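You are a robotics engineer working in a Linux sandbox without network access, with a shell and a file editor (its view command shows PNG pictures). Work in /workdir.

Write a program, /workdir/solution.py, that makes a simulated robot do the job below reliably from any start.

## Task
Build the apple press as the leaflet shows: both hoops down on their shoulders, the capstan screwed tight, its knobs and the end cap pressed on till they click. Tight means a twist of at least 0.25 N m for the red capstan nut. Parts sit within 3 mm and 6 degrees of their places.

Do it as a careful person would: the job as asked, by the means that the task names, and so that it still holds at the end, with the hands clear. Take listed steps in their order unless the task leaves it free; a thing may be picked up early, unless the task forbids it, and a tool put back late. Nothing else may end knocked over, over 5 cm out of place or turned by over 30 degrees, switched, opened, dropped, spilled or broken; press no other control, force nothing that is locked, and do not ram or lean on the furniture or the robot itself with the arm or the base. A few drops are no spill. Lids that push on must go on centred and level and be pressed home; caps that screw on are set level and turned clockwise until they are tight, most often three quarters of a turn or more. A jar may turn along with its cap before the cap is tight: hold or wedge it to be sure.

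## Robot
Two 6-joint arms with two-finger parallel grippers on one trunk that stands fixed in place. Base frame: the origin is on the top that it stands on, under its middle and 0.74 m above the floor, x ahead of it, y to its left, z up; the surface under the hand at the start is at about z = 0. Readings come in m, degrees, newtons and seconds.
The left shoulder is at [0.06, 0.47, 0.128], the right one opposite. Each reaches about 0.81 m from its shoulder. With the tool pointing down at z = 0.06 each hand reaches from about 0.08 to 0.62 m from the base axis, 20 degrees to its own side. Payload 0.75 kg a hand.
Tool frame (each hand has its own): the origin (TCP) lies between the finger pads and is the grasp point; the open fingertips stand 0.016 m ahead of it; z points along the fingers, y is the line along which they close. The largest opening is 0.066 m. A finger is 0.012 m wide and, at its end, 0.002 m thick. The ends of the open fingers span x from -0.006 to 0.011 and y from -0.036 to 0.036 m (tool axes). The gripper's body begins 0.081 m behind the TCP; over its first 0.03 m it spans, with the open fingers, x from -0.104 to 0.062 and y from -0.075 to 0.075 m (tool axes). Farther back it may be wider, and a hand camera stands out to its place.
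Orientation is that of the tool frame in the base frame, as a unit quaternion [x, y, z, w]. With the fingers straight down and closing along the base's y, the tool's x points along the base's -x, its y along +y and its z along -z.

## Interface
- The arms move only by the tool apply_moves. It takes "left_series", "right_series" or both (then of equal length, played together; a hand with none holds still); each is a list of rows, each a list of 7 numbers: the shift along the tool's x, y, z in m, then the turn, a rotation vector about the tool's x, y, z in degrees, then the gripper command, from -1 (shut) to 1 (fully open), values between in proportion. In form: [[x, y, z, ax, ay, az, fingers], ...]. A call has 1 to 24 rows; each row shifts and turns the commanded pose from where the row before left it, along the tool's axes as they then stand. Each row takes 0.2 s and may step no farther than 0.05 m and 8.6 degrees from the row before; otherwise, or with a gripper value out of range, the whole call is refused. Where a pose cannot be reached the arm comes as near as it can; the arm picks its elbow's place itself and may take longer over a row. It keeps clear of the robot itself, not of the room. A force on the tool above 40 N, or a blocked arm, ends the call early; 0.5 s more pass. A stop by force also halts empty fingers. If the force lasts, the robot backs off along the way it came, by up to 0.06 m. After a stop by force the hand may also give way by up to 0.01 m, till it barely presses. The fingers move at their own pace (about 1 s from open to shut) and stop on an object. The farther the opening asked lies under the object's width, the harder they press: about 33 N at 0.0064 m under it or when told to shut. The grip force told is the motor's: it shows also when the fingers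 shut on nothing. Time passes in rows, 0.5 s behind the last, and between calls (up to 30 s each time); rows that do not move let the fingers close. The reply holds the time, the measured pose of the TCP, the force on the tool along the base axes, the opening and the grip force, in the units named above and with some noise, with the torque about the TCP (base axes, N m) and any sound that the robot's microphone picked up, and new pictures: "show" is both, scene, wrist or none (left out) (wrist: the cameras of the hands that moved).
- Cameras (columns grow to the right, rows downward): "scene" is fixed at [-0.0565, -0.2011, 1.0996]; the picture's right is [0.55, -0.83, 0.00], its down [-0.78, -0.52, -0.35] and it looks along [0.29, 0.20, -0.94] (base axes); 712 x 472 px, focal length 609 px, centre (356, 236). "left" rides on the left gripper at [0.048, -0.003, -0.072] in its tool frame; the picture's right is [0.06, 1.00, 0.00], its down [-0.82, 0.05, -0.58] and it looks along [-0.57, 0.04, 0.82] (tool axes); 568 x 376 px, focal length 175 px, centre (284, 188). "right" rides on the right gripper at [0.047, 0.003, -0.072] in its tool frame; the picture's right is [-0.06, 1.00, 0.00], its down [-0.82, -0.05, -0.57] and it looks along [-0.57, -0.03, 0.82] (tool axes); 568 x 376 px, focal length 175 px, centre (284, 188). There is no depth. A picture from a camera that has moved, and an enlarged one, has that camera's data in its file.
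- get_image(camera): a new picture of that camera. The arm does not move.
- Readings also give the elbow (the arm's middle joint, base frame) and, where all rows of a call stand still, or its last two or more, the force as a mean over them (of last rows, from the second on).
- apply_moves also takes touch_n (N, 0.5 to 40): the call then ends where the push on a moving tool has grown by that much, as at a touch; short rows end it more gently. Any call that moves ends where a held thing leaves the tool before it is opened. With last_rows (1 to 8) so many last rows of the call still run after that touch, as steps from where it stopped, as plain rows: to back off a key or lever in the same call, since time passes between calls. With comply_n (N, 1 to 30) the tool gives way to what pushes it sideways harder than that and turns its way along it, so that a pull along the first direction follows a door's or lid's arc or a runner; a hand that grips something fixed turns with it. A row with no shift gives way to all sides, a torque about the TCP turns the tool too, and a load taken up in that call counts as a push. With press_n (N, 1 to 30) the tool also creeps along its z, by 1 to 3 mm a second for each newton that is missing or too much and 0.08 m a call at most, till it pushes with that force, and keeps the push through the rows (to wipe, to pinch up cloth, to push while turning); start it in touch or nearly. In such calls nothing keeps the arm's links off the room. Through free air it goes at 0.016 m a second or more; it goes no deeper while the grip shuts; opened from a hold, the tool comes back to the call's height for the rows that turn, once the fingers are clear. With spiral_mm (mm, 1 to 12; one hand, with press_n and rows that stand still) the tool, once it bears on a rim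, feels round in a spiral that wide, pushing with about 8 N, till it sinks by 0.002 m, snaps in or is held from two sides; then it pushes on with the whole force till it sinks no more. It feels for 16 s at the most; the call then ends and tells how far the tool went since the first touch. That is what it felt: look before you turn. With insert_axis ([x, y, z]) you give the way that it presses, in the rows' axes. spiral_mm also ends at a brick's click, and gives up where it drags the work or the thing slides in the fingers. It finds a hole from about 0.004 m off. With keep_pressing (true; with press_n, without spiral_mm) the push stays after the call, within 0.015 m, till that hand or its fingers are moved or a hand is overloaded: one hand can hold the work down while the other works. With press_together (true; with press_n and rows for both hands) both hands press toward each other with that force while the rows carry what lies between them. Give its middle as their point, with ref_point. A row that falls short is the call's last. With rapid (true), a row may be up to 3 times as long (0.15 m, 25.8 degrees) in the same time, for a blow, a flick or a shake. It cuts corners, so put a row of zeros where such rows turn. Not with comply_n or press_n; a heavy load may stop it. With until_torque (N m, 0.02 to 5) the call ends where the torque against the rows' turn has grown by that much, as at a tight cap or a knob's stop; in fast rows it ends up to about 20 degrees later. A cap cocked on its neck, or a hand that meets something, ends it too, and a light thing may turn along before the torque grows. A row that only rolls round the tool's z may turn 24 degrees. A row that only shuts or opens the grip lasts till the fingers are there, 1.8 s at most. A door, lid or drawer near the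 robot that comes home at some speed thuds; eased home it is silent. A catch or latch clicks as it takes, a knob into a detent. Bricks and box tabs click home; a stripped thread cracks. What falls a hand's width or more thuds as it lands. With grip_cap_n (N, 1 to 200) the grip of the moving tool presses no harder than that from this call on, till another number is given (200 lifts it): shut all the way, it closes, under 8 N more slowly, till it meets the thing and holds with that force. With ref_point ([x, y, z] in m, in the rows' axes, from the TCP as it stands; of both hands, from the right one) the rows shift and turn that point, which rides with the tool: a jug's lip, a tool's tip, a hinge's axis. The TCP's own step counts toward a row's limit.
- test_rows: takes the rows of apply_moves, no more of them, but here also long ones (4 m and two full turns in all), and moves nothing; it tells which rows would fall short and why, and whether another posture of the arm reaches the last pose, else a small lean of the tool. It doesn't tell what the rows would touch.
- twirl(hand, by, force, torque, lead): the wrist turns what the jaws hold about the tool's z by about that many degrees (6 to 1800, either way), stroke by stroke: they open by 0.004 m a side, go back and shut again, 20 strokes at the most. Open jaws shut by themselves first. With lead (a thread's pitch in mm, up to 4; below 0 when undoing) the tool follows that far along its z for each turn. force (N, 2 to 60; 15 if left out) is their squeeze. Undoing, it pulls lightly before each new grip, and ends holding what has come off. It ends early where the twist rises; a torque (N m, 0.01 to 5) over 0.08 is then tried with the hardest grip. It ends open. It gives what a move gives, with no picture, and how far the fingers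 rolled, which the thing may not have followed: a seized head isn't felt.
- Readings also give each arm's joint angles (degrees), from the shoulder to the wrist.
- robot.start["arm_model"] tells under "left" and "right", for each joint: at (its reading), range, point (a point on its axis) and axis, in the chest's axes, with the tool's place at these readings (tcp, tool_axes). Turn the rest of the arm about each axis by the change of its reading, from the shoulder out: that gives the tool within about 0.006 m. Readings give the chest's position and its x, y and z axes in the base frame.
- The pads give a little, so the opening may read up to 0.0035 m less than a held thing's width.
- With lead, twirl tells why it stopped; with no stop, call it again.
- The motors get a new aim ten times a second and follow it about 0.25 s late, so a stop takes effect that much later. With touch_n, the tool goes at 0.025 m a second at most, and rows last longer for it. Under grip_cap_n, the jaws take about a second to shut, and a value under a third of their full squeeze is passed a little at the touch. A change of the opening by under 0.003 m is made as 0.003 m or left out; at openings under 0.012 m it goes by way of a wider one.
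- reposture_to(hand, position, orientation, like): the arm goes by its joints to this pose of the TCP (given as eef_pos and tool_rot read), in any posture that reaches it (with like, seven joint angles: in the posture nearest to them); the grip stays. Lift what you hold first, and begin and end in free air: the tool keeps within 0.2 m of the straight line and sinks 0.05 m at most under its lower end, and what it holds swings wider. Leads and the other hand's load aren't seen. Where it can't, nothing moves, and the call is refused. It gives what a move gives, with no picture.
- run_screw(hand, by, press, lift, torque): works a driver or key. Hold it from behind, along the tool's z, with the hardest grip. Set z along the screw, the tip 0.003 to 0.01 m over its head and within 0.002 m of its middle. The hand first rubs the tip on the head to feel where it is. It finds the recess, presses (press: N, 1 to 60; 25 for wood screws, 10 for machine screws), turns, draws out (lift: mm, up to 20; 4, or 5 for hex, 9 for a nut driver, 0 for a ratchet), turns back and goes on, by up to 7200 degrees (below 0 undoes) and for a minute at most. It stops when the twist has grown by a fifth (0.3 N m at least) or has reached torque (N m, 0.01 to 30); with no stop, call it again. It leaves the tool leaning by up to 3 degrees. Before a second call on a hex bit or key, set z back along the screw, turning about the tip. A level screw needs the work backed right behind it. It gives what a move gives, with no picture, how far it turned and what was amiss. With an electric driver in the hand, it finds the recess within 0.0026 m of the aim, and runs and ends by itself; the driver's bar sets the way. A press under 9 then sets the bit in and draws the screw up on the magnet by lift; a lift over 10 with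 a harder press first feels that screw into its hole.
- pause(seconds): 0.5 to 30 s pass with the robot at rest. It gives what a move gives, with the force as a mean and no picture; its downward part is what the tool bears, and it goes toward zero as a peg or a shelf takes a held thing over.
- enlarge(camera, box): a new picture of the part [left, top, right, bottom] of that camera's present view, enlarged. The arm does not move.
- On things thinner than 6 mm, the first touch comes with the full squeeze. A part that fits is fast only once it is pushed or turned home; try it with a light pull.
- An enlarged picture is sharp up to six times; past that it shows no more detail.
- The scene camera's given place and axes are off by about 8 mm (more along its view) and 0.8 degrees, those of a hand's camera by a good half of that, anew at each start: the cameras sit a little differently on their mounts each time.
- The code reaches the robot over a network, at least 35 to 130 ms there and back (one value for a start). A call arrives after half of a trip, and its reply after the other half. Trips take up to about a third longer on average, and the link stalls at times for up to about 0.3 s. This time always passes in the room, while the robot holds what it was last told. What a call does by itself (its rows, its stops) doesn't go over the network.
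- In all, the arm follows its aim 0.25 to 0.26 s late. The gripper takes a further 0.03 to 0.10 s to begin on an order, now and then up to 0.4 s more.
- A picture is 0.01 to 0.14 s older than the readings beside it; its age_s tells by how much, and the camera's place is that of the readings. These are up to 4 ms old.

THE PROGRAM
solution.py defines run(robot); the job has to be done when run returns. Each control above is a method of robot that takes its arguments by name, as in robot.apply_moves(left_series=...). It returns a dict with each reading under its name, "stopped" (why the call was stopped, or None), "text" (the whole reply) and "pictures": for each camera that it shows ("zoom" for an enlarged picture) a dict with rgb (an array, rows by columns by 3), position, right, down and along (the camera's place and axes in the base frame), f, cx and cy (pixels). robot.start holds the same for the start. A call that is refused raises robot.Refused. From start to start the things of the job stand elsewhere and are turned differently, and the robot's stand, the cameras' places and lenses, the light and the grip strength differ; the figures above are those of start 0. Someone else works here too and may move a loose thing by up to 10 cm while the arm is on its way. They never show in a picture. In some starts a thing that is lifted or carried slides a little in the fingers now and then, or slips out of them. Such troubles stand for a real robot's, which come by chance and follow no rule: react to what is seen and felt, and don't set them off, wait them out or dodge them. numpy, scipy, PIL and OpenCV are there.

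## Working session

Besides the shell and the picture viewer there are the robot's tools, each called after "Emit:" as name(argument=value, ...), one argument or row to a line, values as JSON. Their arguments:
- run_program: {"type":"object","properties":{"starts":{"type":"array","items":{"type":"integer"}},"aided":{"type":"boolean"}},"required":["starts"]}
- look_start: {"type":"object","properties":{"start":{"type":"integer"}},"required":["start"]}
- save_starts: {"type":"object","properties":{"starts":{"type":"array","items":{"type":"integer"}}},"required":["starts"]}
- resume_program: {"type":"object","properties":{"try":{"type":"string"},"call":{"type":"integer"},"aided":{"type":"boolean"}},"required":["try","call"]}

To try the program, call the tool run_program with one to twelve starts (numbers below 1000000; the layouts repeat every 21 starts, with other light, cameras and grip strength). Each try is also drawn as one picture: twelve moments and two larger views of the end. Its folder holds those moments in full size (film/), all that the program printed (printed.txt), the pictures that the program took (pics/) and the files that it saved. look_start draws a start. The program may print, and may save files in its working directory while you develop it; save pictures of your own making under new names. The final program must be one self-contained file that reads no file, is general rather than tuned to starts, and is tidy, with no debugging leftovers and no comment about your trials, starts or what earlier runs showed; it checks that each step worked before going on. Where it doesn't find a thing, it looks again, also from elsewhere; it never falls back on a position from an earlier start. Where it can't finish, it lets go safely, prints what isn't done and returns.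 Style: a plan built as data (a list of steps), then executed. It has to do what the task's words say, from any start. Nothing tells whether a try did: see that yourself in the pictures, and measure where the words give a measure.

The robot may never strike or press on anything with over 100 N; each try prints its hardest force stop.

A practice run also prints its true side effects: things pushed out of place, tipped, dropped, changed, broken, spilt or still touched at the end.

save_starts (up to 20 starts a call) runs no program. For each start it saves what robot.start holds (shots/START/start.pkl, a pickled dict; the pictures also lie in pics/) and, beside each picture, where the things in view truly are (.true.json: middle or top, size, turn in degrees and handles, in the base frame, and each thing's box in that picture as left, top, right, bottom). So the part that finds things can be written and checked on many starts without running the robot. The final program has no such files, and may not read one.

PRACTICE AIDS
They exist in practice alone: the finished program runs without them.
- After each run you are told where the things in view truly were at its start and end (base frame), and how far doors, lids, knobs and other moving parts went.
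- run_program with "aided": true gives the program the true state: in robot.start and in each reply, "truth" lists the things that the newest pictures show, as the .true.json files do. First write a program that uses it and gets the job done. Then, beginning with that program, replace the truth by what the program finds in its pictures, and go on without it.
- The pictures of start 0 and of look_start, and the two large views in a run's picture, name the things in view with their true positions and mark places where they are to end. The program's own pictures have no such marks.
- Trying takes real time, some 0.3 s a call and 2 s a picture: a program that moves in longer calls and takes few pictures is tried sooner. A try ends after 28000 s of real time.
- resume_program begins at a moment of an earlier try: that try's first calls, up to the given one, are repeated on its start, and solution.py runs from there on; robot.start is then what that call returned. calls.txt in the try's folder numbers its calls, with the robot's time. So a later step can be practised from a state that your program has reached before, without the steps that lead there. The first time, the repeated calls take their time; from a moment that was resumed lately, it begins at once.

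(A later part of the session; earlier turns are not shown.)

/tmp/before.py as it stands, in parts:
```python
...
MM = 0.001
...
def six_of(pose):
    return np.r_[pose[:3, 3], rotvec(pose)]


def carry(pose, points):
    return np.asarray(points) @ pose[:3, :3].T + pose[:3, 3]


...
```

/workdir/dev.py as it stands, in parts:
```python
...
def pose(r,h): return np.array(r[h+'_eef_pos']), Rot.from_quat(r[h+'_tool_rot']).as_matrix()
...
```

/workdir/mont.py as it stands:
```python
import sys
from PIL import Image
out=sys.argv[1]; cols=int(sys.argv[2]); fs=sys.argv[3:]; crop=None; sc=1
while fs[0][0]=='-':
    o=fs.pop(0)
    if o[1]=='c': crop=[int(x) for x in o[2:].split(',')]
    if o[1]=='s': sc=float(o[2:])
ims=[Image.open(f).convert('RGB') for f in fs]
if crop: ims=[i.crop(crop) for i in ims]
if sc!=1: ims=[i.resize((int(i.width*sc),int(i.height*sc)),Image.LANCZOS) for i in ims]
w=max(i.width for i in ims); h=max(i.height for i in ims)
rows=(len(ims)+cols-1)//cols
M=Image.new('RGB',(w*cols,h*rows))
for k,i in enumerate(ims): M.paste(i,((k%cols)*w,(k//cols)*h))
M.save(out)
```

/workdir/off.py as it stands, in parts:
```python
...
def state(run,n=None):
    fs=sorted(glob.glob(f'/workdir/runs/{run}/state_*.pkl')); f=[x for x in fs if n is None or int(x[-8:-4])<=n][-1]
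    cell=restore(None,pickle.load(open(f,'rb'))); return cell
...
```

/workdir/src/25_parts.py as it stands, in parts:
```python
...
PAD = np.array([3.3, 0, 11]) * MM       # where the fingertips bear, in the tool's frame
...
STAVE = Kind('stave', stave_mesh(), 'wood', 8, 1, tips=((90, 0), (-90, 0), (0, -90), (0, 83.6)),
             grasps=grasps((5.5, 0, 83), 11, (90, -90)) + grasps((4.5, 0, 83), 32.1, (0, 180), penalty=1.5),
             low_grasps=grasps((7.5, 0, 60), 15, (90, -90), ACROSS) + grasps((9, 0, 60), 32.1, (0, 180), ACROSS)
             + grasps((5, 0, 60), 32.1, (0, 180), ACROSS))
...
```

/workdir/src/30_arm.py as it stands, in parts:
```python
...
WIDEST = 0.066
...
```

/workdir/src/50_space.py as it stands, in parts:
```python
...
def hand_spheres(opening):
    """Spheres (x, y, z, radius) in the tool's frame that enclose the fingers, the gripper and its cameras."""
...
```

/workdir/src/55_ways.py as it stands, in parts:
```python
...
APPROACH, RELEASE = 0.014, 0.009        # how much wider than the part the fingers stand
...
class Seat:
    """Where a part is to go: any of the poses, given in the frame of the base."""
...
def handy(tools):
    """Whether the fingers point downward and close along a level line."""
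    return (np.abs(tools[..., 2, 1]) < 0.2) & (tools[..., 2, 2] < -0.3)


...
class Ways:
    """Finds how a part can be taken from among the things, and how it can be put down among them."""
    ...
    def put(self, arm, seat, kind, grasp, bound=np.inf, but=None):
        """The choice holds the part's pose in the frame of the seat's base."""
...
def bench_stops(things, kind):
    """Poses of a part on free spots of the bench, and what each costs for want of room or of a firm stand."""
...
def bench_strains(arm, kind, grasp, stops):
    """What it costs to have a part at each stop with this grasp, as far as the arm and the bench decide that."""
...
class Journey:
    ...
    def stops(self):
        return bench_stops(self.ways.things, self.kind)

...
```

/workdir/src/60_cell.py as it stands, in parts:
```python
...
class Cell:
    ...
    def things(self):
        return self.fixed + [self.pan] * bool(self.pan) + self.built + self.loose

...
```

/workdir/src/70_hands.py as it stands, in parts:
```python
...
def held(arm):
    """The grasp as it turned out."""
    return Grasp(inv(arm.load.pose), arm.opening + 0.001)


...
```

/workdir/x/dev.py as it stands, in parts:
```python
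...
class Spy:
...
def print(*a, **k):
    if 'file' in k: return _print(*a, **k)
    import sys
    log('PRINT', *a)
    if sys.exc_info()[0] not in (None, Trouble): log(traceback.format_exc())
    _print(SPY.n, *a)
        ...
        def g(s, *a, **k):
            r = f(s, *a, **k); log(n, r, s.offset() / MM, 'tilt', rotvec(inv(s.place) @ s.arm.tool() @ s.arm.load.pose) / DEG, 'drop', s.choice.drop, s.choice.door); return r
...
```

```bash
cd /workdir && cat src/50_space.py src/55_ways.py
```

```text
# ---------------------------------------------------------------- room to move

PARTS_TOP, LEAFLET_TOP = 0.115, 0.255       # no loose part is higher than the one, nothing at all than the other


@functools.lru_cache(maxsize=None)
def hand_spheres(opening):
    """Spheres (x, y, z, radius) in the tool's frame that enclose the fingers, the gripper and its cameras."""
    half, spheres = opening / MM / 2, []
    for side in (1, -1):
        for back in (1, 4, 8, 13, 19, 26, 34, 43, 53, 64, 76, 88):
            radius = min(0.5 + 0.178 * back, 13)
            for x in np.linspace(-1.9 - 0.343 * back + radius, 8.4 + 0.195 * back - radius, 4 if back < 30 else 3):
                spheres.append((x, side * (half + 0.092 * back + radius), 14.7 - back, 1.12 * radius))
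        spheres += [(22, side * (half + 16), -52, 16), (-86, side * 12, -108, 25)]
        spheres += [(x, side * y, -101, 22) for x in (-15, 15) for y in (12, 32, max(half + 22, 40))]
    spheres += [(48, 0, -85, 18), (35, 0, -105, 22), (-50, 0, -118, 26), (0, 0, -130, 36), (0, 0, -165, 38), (0, 0, -200, 42)]
    return np.array(spheres) * MM


def arm_spheres(arm, joints, opening, load=None):
    """The middles (for each row of joints) and the radii of spheres round the forearm, the hand and its load."""
    spheres = hand_spheres(round(opening, 3))
    if load:
        points = carry(load.pose, load.kind.skin[::max(1, len(load.kind.skin) // 160)])
        spheres = np.vstack([spheres, np.c_[points, np.full(len(points), MM)]])
    tools = arm.tool(np.atleast_2d(joints))
    elbows, wrists, _ = arm.links(joints)
    middles = spheres[:, :3] @ tools[:, :3, :3].transpose(0, 2, 1) + tools[:, None, :3, 3]
    forearm = wrists[:, None] + np.linspace(0.12, 1, 7)[:, None] * (elbows - wrists)[:, None]
    return np.concatenate([middles, forearm], 1), np.r_[spheres[:, 3], np.full(7, 0.042)]


class Space:
    """What an arm has to keep clear of: the bench, these things and its own upper arm."""
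    FAR = 0.04

    def __init__(self, things, more=(), floor=0.0):
        self.tree = cKDTree(np.vstack([*(carry(thing.pose, thing.kind.skin) for thing in things), *more]))
        self.floor = floor

    def room(self, arm, joints, opening, load=None):
        """For each row of joints, the least distance to an obstacle and the height of the lowest point."""
        middles, radii = arm_spheres(arm, joints, opening, load)
        distances = middles[..., 2] - self.floor + 0.005 * (radii < 0.003)
        for group in (radii < 0.012, radii >= 0.012):
            nearest = self.tree.query(middles[:, group], distance_upper_bound=self.FAR + radii[group].max())[0]
            distances[:, group] = np.minimum(distances[:, group], nearest)
        upper = arm.links(joints)[0] - arm.shoulder
        offsets = middles[:, :-7] - arm.shoulder
        along = np.clip((offsets * upper[:, None]).sum(2) / (upper ** 2).sum(1, keepdims=True), 0, 1)
        own = np.linalg.norm(offsets - along[..., None] * upper[:, None], axis=2) - 0.045
        distances[:, :-7] = np.minimum(distances[:, :-7], own)
        return np.minimum((distances - radii).min(1), self.FAR), (middles[..., 2] - radii).min(1)

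    def gaps(self, arm, joints, opening, load=None):
        """The least distance to an obstacle for each row of joints; under zero where they aren't allowed."""
        joints = np.atleast_2d(joints)
        allowed = arm.allows(joints)
        return np.where(allowed, self.room(arm, np.where(allowed[:, None], joints, USUAL), opening, load)[0], -1.0)

    def route(self, arm, goal, height):
        """Rows of joints that take the arm to the goal; it draws up and in to get round things and over this height."""
        hops = np.radians([[0, -lift, fold, 0, 0, 0]
                           for lift, fold in ((0, 0), (5, 0), (10, 0), (16, 4), (24, 6), (36, 16), (48, 22))])
        if not arm.allows(goal, -3 * DEG):
            raise Trouble('a place is out of reach')
        best = None
        for first, last in sorted(itertools.product(range(len(hops)), repeat=2), key=sum):
            path = dense([arm.joints, *np.clip([arm.joints + hops[first], goal + hops[last]], LOWEST, HIGHEST), goal])
            gaps, heights = self.room(arm, path, max(arm.opening, arm.fingers), arm.load)
            places = arm.nominal(path)[:, :3, 3]
            gone = np.r_[0, np.cumsum(np.linalg.norm(np.diff(places, axis=0), axis=1))]

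            def surplus(values, level, slope):
                ramps = np.minimum(values[0] + slope * gone, values[-1] + slope * (gone[-1] - gone))
                return (values - np.minimum(level, ramps)).min()

            spare = min(surplus(gaps, 0.024, 0.2) + 0.002, 0.2 * (surplus(heights, height, 0.6) + 0.008))
            if surplus(gaps, 0.009, 0.05) > -0.002 and (best is None or spare > best[0]):
                best = spare, path, gaps
                if spare >= 0:
                    break
        if best is None:
            raise Trouble('there is no free way')
        return paced(arm, *best[1:])


def dense(corners):
    """Joint angles along straight lines between the corners, about a centimetre of the hand's way apart."""
    path = [corners[0]]
    for a, b in zip(corners, corners[1:]):
        path += list(np.linspace(a, b, int(np.ceil(np.abs(b - a) @ [45, 45, 45, 20, 20, 11])) + 1)[1:])
    return np.array(path + path[-1:] * (len(path) < 2))


def paced(arm, path, gaps):
    """Rows along a path: short where little room is left, and shorter still at the start and the end."""
    poses = arm.nominal(path)
    shifts = np.linalg.norm(np.diff(poses[:, :3, 3], axis=0), axis=1)
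    turns = Rotation.from_matrix(poses[:-1, :3, :3].transpose(0, 2, 1) @ poses[1:, :3, :3]).magnitude()
    pace = np.clip(0.3 + minimum_filter1d(gaps, 5)[1:] / 0.03, 0.3, 1)
    rows = np.maximum(np.maximum(shifts / 0.036, turns / (7.5 * DEG)) / pace, np.abs(np.diff(path, axis=0)).max(1) / (12 * DEG))
    total = np.r_[0, np.cumsum(rows + 1e-9)]
    steps = np.minimum(1, 0.35 * (1 + np.minimum(np.arange(int(total[-1]) + 3), np.arange(int(total[-1]) + 3)[::-1])))
    marks = np.cumsum(steps) * total[-1] / steps.sum()
    return np.stack([np.interp(marks, total, column) for column in path.T], 1)


# ---------------------------------------------------------------- choosing arms and grasps

HOVER, LIFT = 0.045, 0.035      # how far back the hand looks before a grasp, and how far it lifts after it
APPROACH, RELEASE = 0.014, 0.009        # how much wider than the part the fingers stand
RELAY = 6.0     # what it costs to put a part down on its way and take it anew


@dataclass
class Seat:
    """Where a part is to go: any of the poses, given in the frame of the base."""
    base: Thing
    poses: np.ndarray
    mouth: float            # how high above its place the part begins to go in
    drop: float = 0.0       # how far it may slide home by itself
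    clear: float = 0.01     # how far above the mouth it is lined up
    doors: tuple = ((0, 0, 0),)     # where, from there, it may come from
    yielding: tuple = ()    # things that give way to a finger

    @property
    def entry(self):
        return self.mouth + self.clear


@dataclass
class Choice:
    """A way to take a part or to put it down, and what speaks against it."""
    cost: float = np.inf
    pose: np.ndarray = None
    drop: float = 0.0
    door: tuple = None
    thing: Thing = None
    hold: tuple = None
    seat: Seat = None

    def __lt__(self, other):
        return self.cost < other.cost


def strain(arm, poses):
    """How awkward each pose is for the arm, and how like one that failed; infinite where it has no reach to spare."""
    joints = arm.joints_for(poses.reshape(-1, 4, 4))
    _, lift, elbow, roll, wrist, spin = joints.T / DEG
    cost = ((np.maximum(50 - elbow, 0) / 16) ** 2 + (np.maximum(40 - wrist, 0) / 20) ** 2 + (np.maximum(wrist - 105, 0) / 12) ** 2
            + (roll / 110) ** 2 + (spin / 170) ** 4 + (np.maximum(lift - 50, 0) / 12) ** 2)
    for failure in arm.failures:
        cost += 2.5 * np.exp(-(((poses.reshape(-1, 4, 4) - failure) / [0.6, 0.6, 0.6, 0.08]) ** 2).sum((1, 2)))
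    return np.where(arm.allows(joints, 3 * DEG) & (elbow > 28), cost, np.inf).reshape(poses.shape[:-2])


def handy(tools):
    """Whether the fingers point downward and close along a level line."""
    return (np.abs(tools[..., 2, 1]) < 0.2) & (tools[..., 2, 2] < -0.3)


def cramp(gap, least=0.003):
    """What it costs to have only this much room."""
    return np.inf if gap < least else 2 * max(0, 1 - (gap - least) / 0.008) ** 2


def cheapest(costs, finish, bound=np.inf):
    """The best of the choices that finish gives; it only adds to their costs, so the dear ones needn't be tried."""
    best = Choice()
    for index in np.argsort(costs):
        if costs[index] >= min(best.cost, bound):
            break
        best = min(best, finish(index))
    return best


def backed(pose, distances):
    return np.array([pose @ shift(z=-distance) for distance in distances])


def raised(pose, heights):
    return np.array([shift(z=height) @ pose for height in heights])


class Ways:
    """Finds how a part can be taken from among the things, and how it can be put down among them."""

    def __init__(self, things, brush=0.0):
        self.things, self.spaces = things, {}
        self.brush = brush      # how much closer than usual the fingers may come to what lies round a part

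    def space(self, near, *but):
        key = (*np.round(near[:2], 1), *but)
        if key not in self.spaces:
            self.spaces[key] = Space([thing for thing in self.things if thing not in but and (
                thing.kind is STAND or np.linalg.norm(thing.middle - near) < 0.35 + thing.kind.mesh.radius)])
        return self.spaces[key]

    def take(self, arm, thing, grasp, bound=np.inf):
        """The choice holds the thing's pose that the grasp belongs to."""
        poses = thing.pose @ thing.kind.twins
        tools = poses @ grasp.pose
        if not handy(tools).any():
            return Choice()
        costs = np.maximum(strain(arm, tools), strain(arm, shift(z=LIFT) @ tools)) + np.where(handy(tools), 0, np.inf)
        opening = min(grasp.width + APPROACH, WIDEST)

        def finish(index):
            joints = arm.joints_for(backed(tools[index], np.linspace(0, HOVER, 4)))
            gaps = self.space(thing.middle, thing).gaps(arm, joints, opening)
            if thing not in self.spaces:
                self.spaces[thing] = Space([thing], floor=-1)
            own = self.spaces[thing].gaps(arm, joints[:2], opening).min()
            cost = costs[index] + cramp(gaps.min() + self.brush) + cramp(gaps[-1], 0.009) + cramp(own + 0.008, 0.01)
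            return Choice(cost, poses[index])

        return cheapest(costs, finish, bound)

    def put(self, arm, seat, kind, grasp, bound=np.inf, but=None):
        """The choice holds the part's pose in the frame of the seat's base."""
        tools = seat.base.pose @ seat.poses @ grasp.pose
        costs = np.maximum(strain(arm, shift(z=seat.drop) @ tools), strain(arm, shift(z=seat.entry) @ tools))
        opening, load = min(grasp.width + RELEASE, WIDEST), Thing(kind, inv(grasp.pose))
        heights = np.unique(np.r_[np.arange(0, seat.entry, 0.008), seat.drop, seat.entry])

        def finish(index):
            space = self.space(tools[index][:3, 3], but, *seat.yielding)
            gaps = space.gaps(arm, arm.joints_for(raised(tools[index], heights)), opening)
            gaps, best = np.minimum.accumulate(gaps[::-1])[::-1], Choice()
            for height, gap in zip(heights[heights <= seat.drop], gaps):
                cost = costs[index] + cramp(gap) + height / 0.04
                if cost < best.cost:
                    away = backed(shift(z=height) @ tools[index], (0.01, 0.025, HOVER))
                    cost += cramp(space.gaps(arm, arm.joints_for(away), opening).min())
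                    best = min(best, Choice(cost, seat.poses[index], height))
            entry = shift(z=seat.entry) @ tools[index]
            for door in seat.doors if best.pose is not None else ():
                offset = (seat.base.pose @ best.pose)[:3, :3] @ door
                poses = np.array([shift(*offset * share) @ entry for share in (1, 0.5)])
                if strain(arm, poses[0]) < np.inf:
                    if (space.gaps(arm, arm.joints_for(poses), grasp.width, load) > [0.008, 0.002]).all():
                        return replace(best, door=door)
            return Choice()

        return cheapest(costs, finish, bound)


def bench_stops(things, kind):
    """Poses of a part on free spots of the bench, and what each costs for want of room or of a firm stand."""
    spots = np.array([(x, y) for x in np.arange(0.06, 0.5, 0.015) for y in np.arange(-0.36, 0.37, 0.015)])
    points = np.vstack([carry(thing.pose, thing.kind.skin) for thing in things])
    room = cKDTree(points[points[:, 2] < PARTS_TOP, :2]).query(spots)[0]
    stops, costs, taken = [], [], np.zeros(len(spots), bool)
    for index in np.argsort(0.1 * np.abs(spots[:, 1]) - np.minimum(room, 0.1)):
        for rest in () if taken[index] else kind.rests:
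            upright = rest[2, 2] > 0.9
            spare = room[index] - np.linalg.norm(carry(rest, kind.mesh.points)[:, :2], axis=1).max()
            for yaw in np.arange(0, 360 / kind.turns if upright else 360, 30) * DEG if spare > 0.015 else ():
                stops.append(flat(*spots[index], yaw) @ rest)
                costs.append(max(0, 2 - spare / 0.025) + 1.5 * (not upright))
        if not taken[index]:
            taken |= np.linalg.norm(spots - spots[index], axis=1) < 0.08
    return np.array(stops), np.array(costs)


def bench_strains(arm, kind, grasp, stops):
    """What it costs to have a part at each stop with this grasp, as far as the arm and the bench decide that."""
    tools = stops[:, None] @ kind.twins @ grasp.pose
    spheres = hand_spheres(round(min(grasp.width + APPROACH, WIDEST), 3))
    fits = handy(tools)
    fits[fits] = (tools[fits][:, 2, :3] @ spheres[:, :3].T + tools[fits][:, 2, 3:] - spheres[:, 3]).min(1) > 0.001
    strains = np.full(fits.shape, np.inf)
    if fits.any():
        strains[fits] = np.maximum(strain(arm, tools[fits]), strain(arm, shift(z=LIFT) @ tools[fits]))
    return strains.min(1)


class Journey:
    """How one of some like parts gets to a seat: in one go, or by stops on the bench at which a hand takes it anew."""

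    def __init__(self, ways, arms, parts, seat):
        self.ways, self.parts, self.kind = ways, parts, parts[0].kind
        lying = any(not part.upright for part in parts)
        self.holds = list(itertools.product(arms, self.kind.grasps + self.kind.low_grasps * lying))
        self.penalties = np.array([grasp.penalty for _, grasp in self.holds])
        but = parts[0] if len(parts) == 1 else None
        self.direct = self.penalties + [self.ways.put(arm, seat, self.kind, grasp, but=but).cost for arm, grasp in self.holds]

    def pick(self, parts, onward):
        """The cheapest way to take one of the parts, given what the rest of the way costs with each hold."""
        def finish(index):
            best = Choice()
            for part in parts:
                best = min(best, replace(self.ways.take(self.holds[index][0], part, self.holds[index][1], best.cost), thing=part))
            return replace(best, cost=best.cost + onward[index], hold=self.holds[index])

        return cheapest(onward, finish)

    def first_pick(self):
        best = self.pick(self.parts, self.direct)
        return best if best.cost < RELAY + self.direct.min() + 2 else min(best, self.pick(self.parts, self.onward))

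    def stops(self):
        return bench_stops(self.ways.things, self.kind)

    def at_stops(self, arm, grasp):
        return bench_strains(arm, self.kind, grasp, self.stops[0]) + self.stops[1]

    def table(self):
        return np.stack([self.at_stops(*hold) for hold in self.holds], 1)

    def onward(self):
        """What the way to the seat costs with each hold, by up to two stops."""
        costs = self.direct
        for _ in range(2):
            from_stops = (self.table + costs).min(1, keepdims=True)
            costs = np.minimum(costs, (self.table + from_stops).min(0) + RELAY + self.penalties)
        return costs

    def stop(self, arm, grasp, bench):
        """The best seat on the bench for the part as the hand now holds it."""
        def finish(index):
            seat = Seat(bench, self.stops[0][index] @ self.kind.twins, 0, clear=0.02)
            cost = self.ways.put(arm, seat, self.kind, grasp).cost + 2 * self.stops[1][index]
            if cost < np.inf:
                cost += self.pick([Thing(self.kind, self.stops[0][index])], self.onward).cost
            return Choice(cost, seat=seat)

        costs = self.at_stops(arm, grasp) + (self.table + self.onward).min(1)
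        costs[np.argsort(costs)[60:]] = np.inf
        return cheapest(costs, finish)
```

```bash
cd /workdir && cat src/72_push.py src/75_screw.py
```

```text
# ---------------------------------------------------------------- pushing home

TIP = np.array([3.3, 0, 14.7]) * MM     # the fingers' ends in the tool's frame
SPINS = [turn(angle * DEG * Z) for angle in range(-84, 96, 12) if angle]
SHOWN = 0.41        # the least rating of a part that is in the press


def station(cell, options, costs, opening, but=None):
    """Takes the hand that is best for it to just behind one of the options, which are pairs of an arm and a pose."""
    space = Space([thing for thing in cell.things() if thing is not but])

    def finish(index):
        arm, pose = options[index]
        poses = backed(pose, np.linspace(0.002, HOVER, 5))
        gap = space.gaps(arm, arm.joints_for(poses), opening).min()
        room = 0.3 * cramp(gap, -0.002) + 4 * (gap < 0.001)
        return Choice(costs[index] + room + 0.3 * strain(arm, poses[-1]) + 0.6 * arm.parked, hold=options[index])

    choice = cheapest(costs, finish)
    if choice.hold is None:
        raise Trouble('no hand can get at the press')
    arm, pose = choice.hold
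    arm.fingers = opening
    cell.travel(arm, pose @ shift(z=-HOVER))
    return arm, pose


def push(cell, part, spot, opening, most):
    """Pushes down on a spot of a built part with the fingers' ends, harder and harder till it clicks or gives way."""
    options, costs = [], []
    for arm, spin, lean in itertools.product(cell.arms, np.arange(0, 360, 30) * DEG, np.arange(-40, 41, 10) * DEG):
        corner = TIP + np.clip(lean / (20 * DEG), -1, 1) * 0.004 * X
        options.append((arm, shift(*carry(part.pose, spot)) @ turn(spin * Z) @ turn((np.pi - lean) * Y) @ shift(*-corner)))
        costs.append(strain(arm, backed(options[-1][1], (0, HOVER))).max() + 4 * lean ** 2)
    arm, pose = station(cell, options, costs, opening, part)
    pose = shift(*-carry(part.pose, spot)) @ pose
    seen = cell.examine(arm, part)
    pose = shift(*carry((seen if seen.rating > DOUBTFUL else part).pose, spot)) @ pose
    settle(arm, shift(z=0.006) @ pose, 0.001)
    clicks = arm.clicks
    creep(arm, shift(z=-0.003) @ pose, free=False)
    for force in np.arange(min(8, most), most + 1, 3):
        if arm.clicks == clicks and np.linalg.norm(arm.force) < 33 and np.linalg.norm(arm.miss(pose)) < 0.009:
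            arm.lean(TIP, force * DOWN)
    arm.lean(TIP, 0 * DOWN, rows=2)
    draw_back(arm)


def see(cell, part):
    """A built part as a hand's camera shows it: from where the hand is and, if that leaves doubt, from above."""
    if part.kind is CAPSTAN:
        guesses = SPINS
    else:
        heights = np.arange(0.007, SPINDLE_TOP * MM - part.pose[2, 3] + 0.005, 0.007)
        guesses = [shift(z=height) for height in (heights[:3] if part.kind is STAVE else heights)]
    if part.kind in (BLACK_HOOP, SILVER_HOOP):
        guesses += [turn(yaw * Z) @ about(0.06 * X, turn(tilt * Y)) @ turn(-yaw * Z)
                    for yaw in np.arange(6) * 60 * DEG for tilt in (0.12, 0.26)]
    near = [arm for arm in cell.arms if np.linalg.norm(arm.tool()[:3, 3] - part.middle) < 0.18]
    seen = cell.examine(near[0], part, guesses) if near else Thing(part.kind, part.pose, 0)
    arm = cell.look_at(part.middle) if seen.rating < SURE or hangs(part, seen) else None
    return max(seen, cell.examine(arm, part, guesses), key=lambda option: option.rating) if arm else seen


def hangs(part, seen):
    """Whether a part is seen above its place or askew; a knob or the cap stands a little higher till it has clicked."""
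    return seen.middle[2] - part.middle[2] > (0.008 if part.kind in (KNOB, CAP) else 0.0045) or seen.pose[2, 2] < np.cos(7 * DEG)


def slide_home(cell, part):
    """Checks that a part has gone down to its place, and helps it down if it hangs."""
    for _ in range(4):
        seen = see(cell, part)
        if seen.rating < SHOWN:
            cell.built.remove(part)
            raise Trouble(f'the {part.kind.name} does not show in its place')
        if not hangs(part, seen):
            return
        top = part.kind.mesh.points[part.kind.mesh.points[:, 2] > part.kind.height - 0.5 * MM]
        if part.kind in (BLACK_HOOP, SILVER_HOOP):
            spot, opening = top[carry(seen.pose, top)[:, 2].argmax()], 0.002
        else:
            spot, opening = top.mean(0), 2 * np.linalg.norm(top - top.mean(0), axis=1).mean() if part.kind.turns == 24 else 0.006
        home, part.pose = inv(cell.pan.pose) @ part.pose, seen.pose
        try:
            push(cell, part, spot, opening, 11)
        finally:
            part.pose = cell.pan.pose @ home
    raise Trouble(f'the {part.kind.name} hangs above its place')


def click_home(cell, part):
    """Presses a knob or the cap on till it clicks, or till it has borne three full pushes in its place."""
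    fastened = sum(thing.kind in (KNOB, CAP) for thing in cell.built)
    for _ in range(3):
        slide_home(cell, part)
        push(cell, part, part.kind.height * Z, 0.006, 32)
        if sum(arm.clicks for arm in cell.arms) >= fastened:
            return
    slide_home(cell, part)
    print(f'No click was heard from the {part.kind.name}.')


# ---------------------------------------------------------------- the capstan

STROKE = np.arange(0, 331, 7.5) * DEG
PITCH, HUB, NUT_TIGHT = 0.00175, 0.031, 0.137
TIGHT_READINGS = ((1.65, 1), (1.35, 4), (0.8, 16))      # enough: a twist in N m that is read so many times
HUB_GRASPS = grasps((0, 0, 13), HUB / MM, (0, 180, -20, 20, 160, 200), np.arange(-40, 41, 10) * DEG)


def round_spindle(cell, tool, angle, sink=0.0):
    """The tool's pose after a clockwise turn with the nut."""
    return about(cell.pan.pose[:3, 3], flat(0, 0, -angle, -sink - PITCH * angle / (2 * np.pi))) @ tool


def span(cell, arm, tool):
    """How far an arm can turn the nut from this pose."""
    poses = np.array([round_spindle(cell, tool, angle) for angle in STROKE])
    joints = arm.joints_for(poses)
    easy = (strain(arm, poses) < 4) & (joints[:, 2] > 33 * DEG) & (joints[:, 4] < 115 * DEG)
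    return STROKE[max(np.append(easy, False).argmin() - 1, 0)]


def measure_nut(cell, nut, seen):
    """Takes over how the nut is turned and, in part, how high it stands."""
    if seen.rating < SHOWN:
        raise Trouble('the capstan does not show on the spindle')
    height = max(nut.pose[2, 3] + 0.35 * (seen.pose[2, 3] - nut.pose[2, 3]), NUT_TIGHT)
    nut.pose = cell.pan.pose @ flat(0, 0, yaw_of(inv(cell.pan.pose) @ seen.pose), height)


def grip_hub(cell, nut):
    """Takes the nut's hub with the hand that gets the longest stroke; at the end, close behind the nut's arms.

    If the nut shows poorly from where the hand waits, it is measured once from above.
    """
    holds, doubted = list(itertools.product(cell.arms, HUB_GRASPS)), False
    for _ in range(5):
        planned, late = nut.pose, nut.pose[2, 3] < NUT_TIGHT + 0.001
        options = [(arm, planned @ grasp.pose) for arm, grasp in holds]
        costs = [6 + 0.7 * grasp.penalty - span(cell, arm, planned @ grasp.pose) - late * grasp.pose[0, 1] * grasp.pose[1, 1]
                 for arm, grasp in holds]
        arm, pose = station(cell, options, costs, HUB + APPROACH)
        seen = cell.examine(arm, nut, SPINS)
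        if seen.rating > SURE - 0.03:
            measure_nut(cell, nut, seen)
        elif not doubted:
            measure_nut(cell, nut, see(cell, nut))
            doubted = True
        turned = wrap(yaw_of(nut.pose @ inv(planned)), np.pi)
        if abs(turned) < 10 * DEG and np.linalg.norm(arm.miss(pose)) < 1.3 * HOVER:
            close_on(arm, nut, Grasp(inv(nut.pose) @ shift(*(nut.pose - planned)[:3, 3]) @ pose, HUB))
            return arm
    raise Trouble('no hand got a good hold on the capstan')


def wind(cell, arm, nut):
    """Turns the gripped nut as far as the arm goes, gently where it is nearly down; tells whether it is tight."""
    start = arm.tool()
    whole = span(cell, arm, start)
    free = np.clip((nut.pose[2, 3] - NUT_TIGHT - 0.0012) / PITCH * 2 * np.pi, 0, whole)
    angles = np.r_[np.arange(0, free, 7.5 * DEG), np.arange(free, whole + 1e-6, 3.5 * DEG)][1:]
    poses = [round_spindle(cell, start, angle, min(0.003, 0.008 * angle)) for angle in angles]
    tight = bool(poses and arm.follow(arm.joints_for(np.array(poses)), free=False, until_torque=0.35)) and tighten(cell, arm)
    if tight:
        arm.lean(PAD, np.zeros(3), rows=2)
    nut.pose = round_spindle(cell, nut.pose, (0.1 - yaw_of(arm.tool() @ inv(start))) % (2 * np.pi) - 0.1)
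    return tight


def tighten(cell, arm):
    """Turns on in small steps to a twist just short of turning the whole press; tells whether it got there."""
    start, twists = arm.tool(), []
    while all(sum(twist > level for twist in twists) < count for level, count in TIGHT_READINGS):
        joints = arm.joints_for(round_spindle(cell, start, 1.5 * DEG * (len(twists) + 1), 0.002))
        if len(twists) > 100 or not arm.allows(joints) or joints[2] < 28 * DEG or arm.follow([joints] * 3, free=False):
            return max(twists, default=0) > 1.35
        twists.append(arm.torque[2])
    return True


def screw_down(cell, nut):
    """Screws the nut down stroke by stroke, and tightens it."""
    seen = see(cell, nut)
    if seen.rating < SHOWN:
        cell.built.remove(nut)
    measure_nut(cell, nut, seen)
    for _ in range(45):
        arm = grip_hub(cell, nut)
        tight = wind(cell, arm, nut)
        let_go(arm, APPROACH)
        if tight:
            measure_nut(cell, nut, see(cell, nut))
            if nut.pose[2, 3] < NUT_TIGHT + 0.004:
                return
    raise Trouble('the capstan did not get tight on the washer')
```

```bash
cd /workdir && grep -n -v -e '  apply' -e '  repos' -e '    miss' runs/053_start62/log.txt | cut -c1-220 | tail -32; awk '$1>=588 && $1<=601' runs/053_start62/log.txt | cut -c1-200 | grep -e apply -e gauge -e sight
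```

```text
736:604 810s ===== clearing
738:605 811s PRINT stave 8: there is no place to put the stave down
739:605 811s ===== clearing
741:606 812s Traceback (most recent call last):
742:  File "solution.py", line 2387, in experiment
743:    perform(cell, step); save(cell, step.title + ' done')
744:    ~~~~~~~^^^^^^^^^^^^
745:  File "solution.py", line 2243, in perform
746:    raise Trouble(f'gave up at the {step.title}')
747:<run_path>.Trouble: gave up at the stave 8
748:
749:During handling of the above exception, another exception occurred:
750:
751:Traceback (most recent call last):
752:  File "solution.py", line 2393, in run
753:    experiment(opening(robot))
754:    ~~~~~~~~~~^^^^^^^^^^^^^^^^
755:  File "solution.py", line 2390, in experiment
756:    clear_hands(cell)
757:    ~~~~~~~~~~~^^^^^^
758:  File "solution.py", line 2383, in clear_hands
759:    save(cell, 'clearing'); _clear(cell); snap(cell)
760:                            ~~~~~~^^^^^^
761:  File "solution.py", line 2212, in clear_hands
762:    put_aside(cell, arm)
763:    ~~~~~~~~~^^^^^^^^^^^
764:  File "solution.py", line 1822, in put_aside
765:    raise Trouble(f'there is no place to put the {kind.name} down')
766:<run_path>.Trouble: there is no place to put the stave down
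767:
768:606 812s PRINT EXC Trouble('there is no place to put the stave down')
769:606 812s cpu 84.661873044
591 794s   apply l n=24  p=[349.3  98.4 167.4] F=[-2.5  3.8 -1.1] T=[0.01 0.03 0.09] o=45.7 
592 796s   apply l n=11  p=[247.2   4.   52.7] F=[ 0.2  2.6 -1. ] T=[-0.08 -0.02  0.  ] o=45.7 
594 796s sight stave 0.76 tool moved [ 0.01  0.02 -0.1 ] [-0.02 -0.06 -0.  ] thing [-0.02 -0.04] 0.0
595 798s   apply l n=5  p=[256.5   4.3  37.4] F=[ 0.   0.1 -0.2] T=[ 0.   -0.09  0.04] o=45.7 
596 801s   apply l n=9 {'touch_n': 20} p=[274.5   3.2  18.2] F=[-0.2 -0.3  0.6] T=[0.08 0.03 0.02] o=45.7 
597 802s   apply l n=1  p=[275.    3.6  18.7] F=[0.11 0.9  0.25] T=[ 0.01 -0.1   0.05] o=31.0 
598 804s   apply l n=9  p=[272.7   6.6  45.6] F=[-1.   1.  -3.6] T=[0.   0.13 0.  ] o=31.0 
599 804s gauge stave 0.63 [-1.1   0.12  1.09][-0.05 -9.36  0.1 ]
601 807s   apply l n=8  p=[273.2   7.2  90.6] F=[ 0.2  1.6 -1.3] T=[-0.06 -0.03 -0.02] o=31.0 
```

```bash
cd /workdir && ls runs/053_start62/dbg | tail -12; python3 mont.py /tmp/m.png 2 $(ls runs/053_start62/dbg/059[0-9]_*.jpg | tail -4)
```

```text
0536_sight.jpg
0542_gauge.jpg
0542_sight.jpg
0552_examine.jpg
0552_sight.jpg
0559_review.jpg
0560_sight.jpg
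0572_snap.jpg
0589_review.jpg
0593_review.jpg
0594_sight.jpg
0599_gauge.jpg
```

View /tmp/m.png

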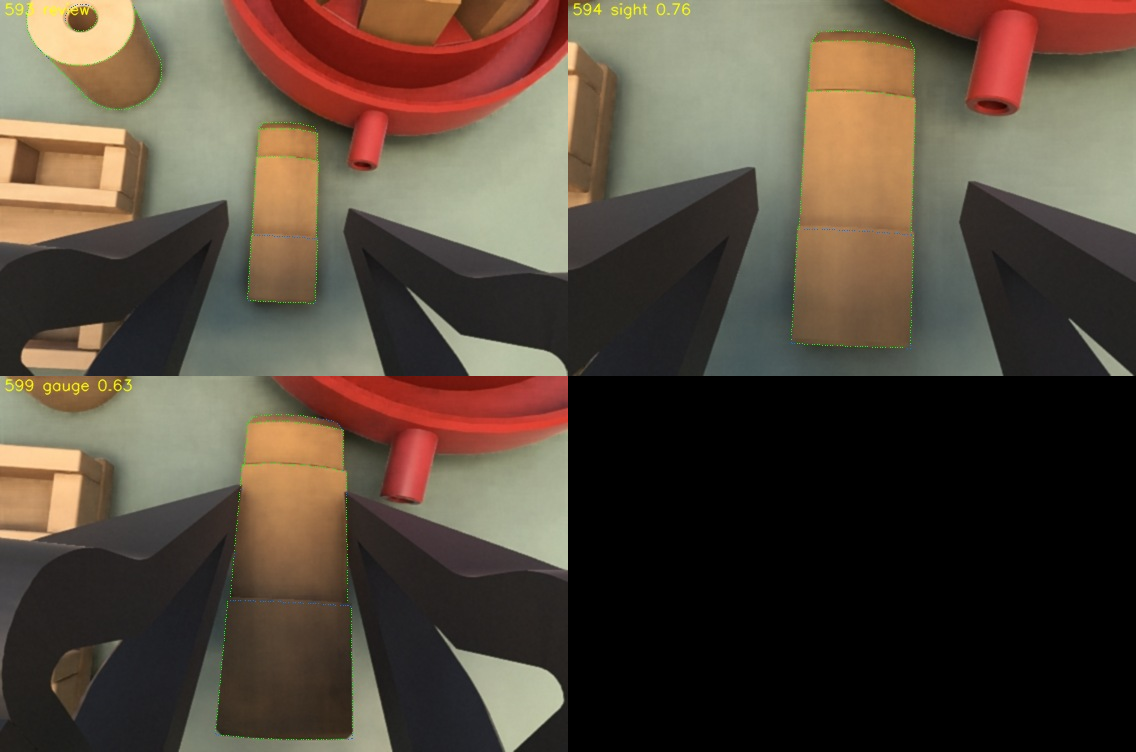

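```bash
cd /workdir && cat cal.py | head -12; cat > t_aside.py <<'E'
from off import *
cell=state('053_start62',599); arm=cell.arms[0]; g=held(arm)
print('grasp', six_of(g.pose)[:3]/MM, g.pose[:3,2], g.width, 'pad', carry(g.pose,PAD)/MM)
ways=Ways(cell.things()); stops,costs=bench_stops(cell.things(),STAVE); s=bench_strains(arm,STAVE,g,stops)
sp=hand_spheres(round(min(g.width+APPROACH,WIDEST),3))
for r in STAVE.rests:
    t=r@g.pose; print(r[:3,2].round(2),'tool z',t[:3,2].round(2),'handy',handy(t),'low',((t[2,:3]@sp[:,:3].T+t[2,3]-sp[:,3]).min()/MM).round(1))
print(len(stops),np.isfinite(s).sum())
for i in np.argsort(s+costs)[:8]:
    print(stops[i][:3,3].round(2),stops[i][:3,2].round(1),s[i],ways.put(arm,Seat(cell.bench,stops[i]@STAVE.twins,0,clear=.02),STAVE,g).cost)
for gr in STAVE.low_grasps:
    t=STAVE.rests[3]@gr.pose
    if handy(t): print(t[:3,2].round(2),carry(gr.pose,PAD)/MM,((t[2,:3]@sp[:,:3].T+t[2,3]-sp[:,3]).min()/MM).round(1), 'upright z', gr.pose[:3,2].round(2))
E
python3 t_aside.py
```

```text
import os; os.environ['OMP_NUM_THREADS']='1'; os.environ['OPENBLAS_NUM_THREADS']='1'
import glob
for f in sorted(glob.glob('/workdir/src/[0-9]*.py')): exec(compile(open(f).read(),f,'exec'))
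import pickle,time
np.set_printoptions(precision=3,suppress=True,linewidth=200)
def draw(pic,items,scale=1,blockers=()):
    im=cv2.resize(pic.rgb,None,fx=scale,fy=scale,interpolation=cv2.INTER_CUBIC)
    for mesh,pose in items:
        o=Outline(pic,mesh,pose,blockers,3,most=1500); _,_,m=o.match(np.zeros(len(o.pixels)),1.2)
        for p,k in zip(o.pixels,m):
            u,v=np.round((p+0.5)*scale-0.5).astype(int); im[v:v+1+(scale>1),u:u+1+(scale>1)]=(0,255,0) if k>0.3 else (0,120,255)
    return im
grasp [16.63 -0.11 49.38] [-0.65  0.    0.76] 0.032 pad [11.99 -0.12 59.89]
[0. 0. 1.] tool z [-0.65  0.    0.76] handy False low -144.7
[ 0. -1.  0.] tool z [-0.65 -0.76  0.  ] handy False low -51.1
[0. 1. 0.] tool z [-0.65  0.76 -0.  ] handy False low -50.9
[-1.  0.  0.] tool z [-0.76  0.   -0.65] handy True low -3.7
[0.99 0.   0.11] tool z [0.68 0.   0.73] handy False low -180.1
984 0
[ 0.2  -0.07  0.  ] [0. 0. 1.] inf inf
[ 0.2  -0.07  0.  ] [0. 0. 1.] inf inf
[ 0.2  -0.07  0.  ] [0. 0. 1.] inf inf
[ 0.2  -0.07  0.  ] [0. 0. 1.] inf inf
[ 0.2  -0.07  0.  ] [0. 0. 1.] inf inf
[ 0.2  -0.07  0.  ] [0. 0. 1.] inf inf
[ 0.2  -0.07  0.  ] [0. 0. 1.] inf inf
[ 0.2  -0.07  0.  ] [0. 0. 1.] inf inf
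[-0.64  0.   -0.77] [ 9.  0. 60.] 3.0 upright z [-0.77  0.    0.64]
[-0.5   0.   -0.87] [ 9.  0. 60.] 3.5 upright z [-0.87  0.    0.5 ]
[-0.34  0.   -0.94] [ 9.  0. 60.] 4.0 upright z [-0.94  0.    0.34]
[-0.17  0.   -0.98] [ 9.  0. 60.] 4.7 upright z [-0.98  0.    0.17]
[ 0.  0. -1.] [ 9.  0. 60.] 5.5 upright z [-1.  0. -0.]
[ 0.17  0.   -0.98] [ 9.  0. 60.] 4.8 upright z [-0.98  0.   -0.17]
[ 0.34  0.   -0.94] [ 9.  0. 60.] 4.1 upright z [-0.94  0.   -0.34]
[ 0.5   0.   -0.87] [ 9.  0. 60.] 3.6 upright z [-0.87  0.   -0.5 ]
[ 0.64  0.   -0.77] [ 9.  0. 60.] 3.2 upright z [-0.77  0.   -0.64]
[ 0.64  0.   -0.77] [ 9.  0. 60.] 3.0 upright z [-0.77  0.   -0.64]
[ 0.5   0.   -0.87] [ 9.  0. 60.] 3.5 upright z [-0.87  0.   -0.5 ]
[ 0.34  0.   -0.94] [ 9.  0. 60.] 4.0 upright z [-0.94  0.   -0.34]
[ 0.17  0.   -0.98] [ 9.  0. 60.] 4.7 upright z [-0.98  0.   -0.17]
[-0.  0. -1.] [ 9.  0. 60.] 5.5 upright z [-1.  0.  0.]
[-0.17  0.   -0.98] [ 9.  0. 60.] 4.8 upright z [-0.98  0.    0.17]
[-0.34  0.   -0.94] [ 9.  0. 60.] 4.1 upright z [-0.94  0.    0.34]
[-0.5   0.   -0.87] [ 9.  0. 60.] 3.6 upright z [-0.87  0.    0.5 ]
[-0.64  0.   -0.77] [ 9.  0. 60.] 3.2 upright z [-0.77  0.    0.64]
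[-0.64  0.   -0.77] [ 5.  0. 60.] -1.0 upright z [-0.77  0.    0.64]
[-0.5   0.   -0.87] [ 5.  0. 60.] -0.5 upright z [-0.87  0.    0.5 ]
[-0.34  0.   -0.94] [ 5.  0. 60.] 0.0 upright z [-0.94  0.    0.34]
[-0.17  0.   -0.98] [ 5.  0. 60.] 0.7 upright z [-0.98  0.    0.17]
[ 0.  0. -1.] [ 5.  0. 60.] 1.5 upright z [-1.  0. -0.]
[ 0.17  0.   -0.98] [ 5.  0. 60.] 0.8 upright z [-0.98  0.   -0.17]
[ 0.34  0.   -0.94] [ 5.  0. 60.] 0.1 upright z [-0.94  0.   -0.34]
[ 0.5   0.   -0.87] [ 5.  0. 60.] -0.4 upright z [-0.87  0.   -0.5 ]
[ 0.64  0.   -0.77] [ 5.  0. 60.] -0.8 upright z [-0.77  0.   -0.64]
[ 0.64  0.   -0.77] [ 5.  0. 60.] -1.0 upright z [-0.77  0.   -0.64]
[ 0.5   0.   -0.87] [ 5.  0. 60.] -0.5 upright z [-0.87  0.   -0.5 ]
[ 0.34  0.   -0.94] [ 5.  0. 60.] 0.0 upright z [-0.94  0.   -0.34]
[ 0.17  0.   -0.98] [ 5.  0. 60.] 0.7 upright z [-0.98  0.   -0.17]
[-0.  0. -1.] [ 5.  0. 60.] 1.5 upright z [-1.  0.  0.]
[-0.17  0.   -0.98] [ 5.  0. 60.] 0.8 upright z [-0.98  0.    0.17]
[-0.34  0.   -0.94] [ 5.  0. 60.] 0.1 upright z [-0.94  0.    0.34]
[-0.5   0.   -0.87] [ 5.  0. 60.] -0.4 upright z [-0.87  0.    0.5 ]
[-0.64  0.   -0.77] [ 5.  0. 60.] -0.8 upright z [-0.77  0.    0.64]
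```

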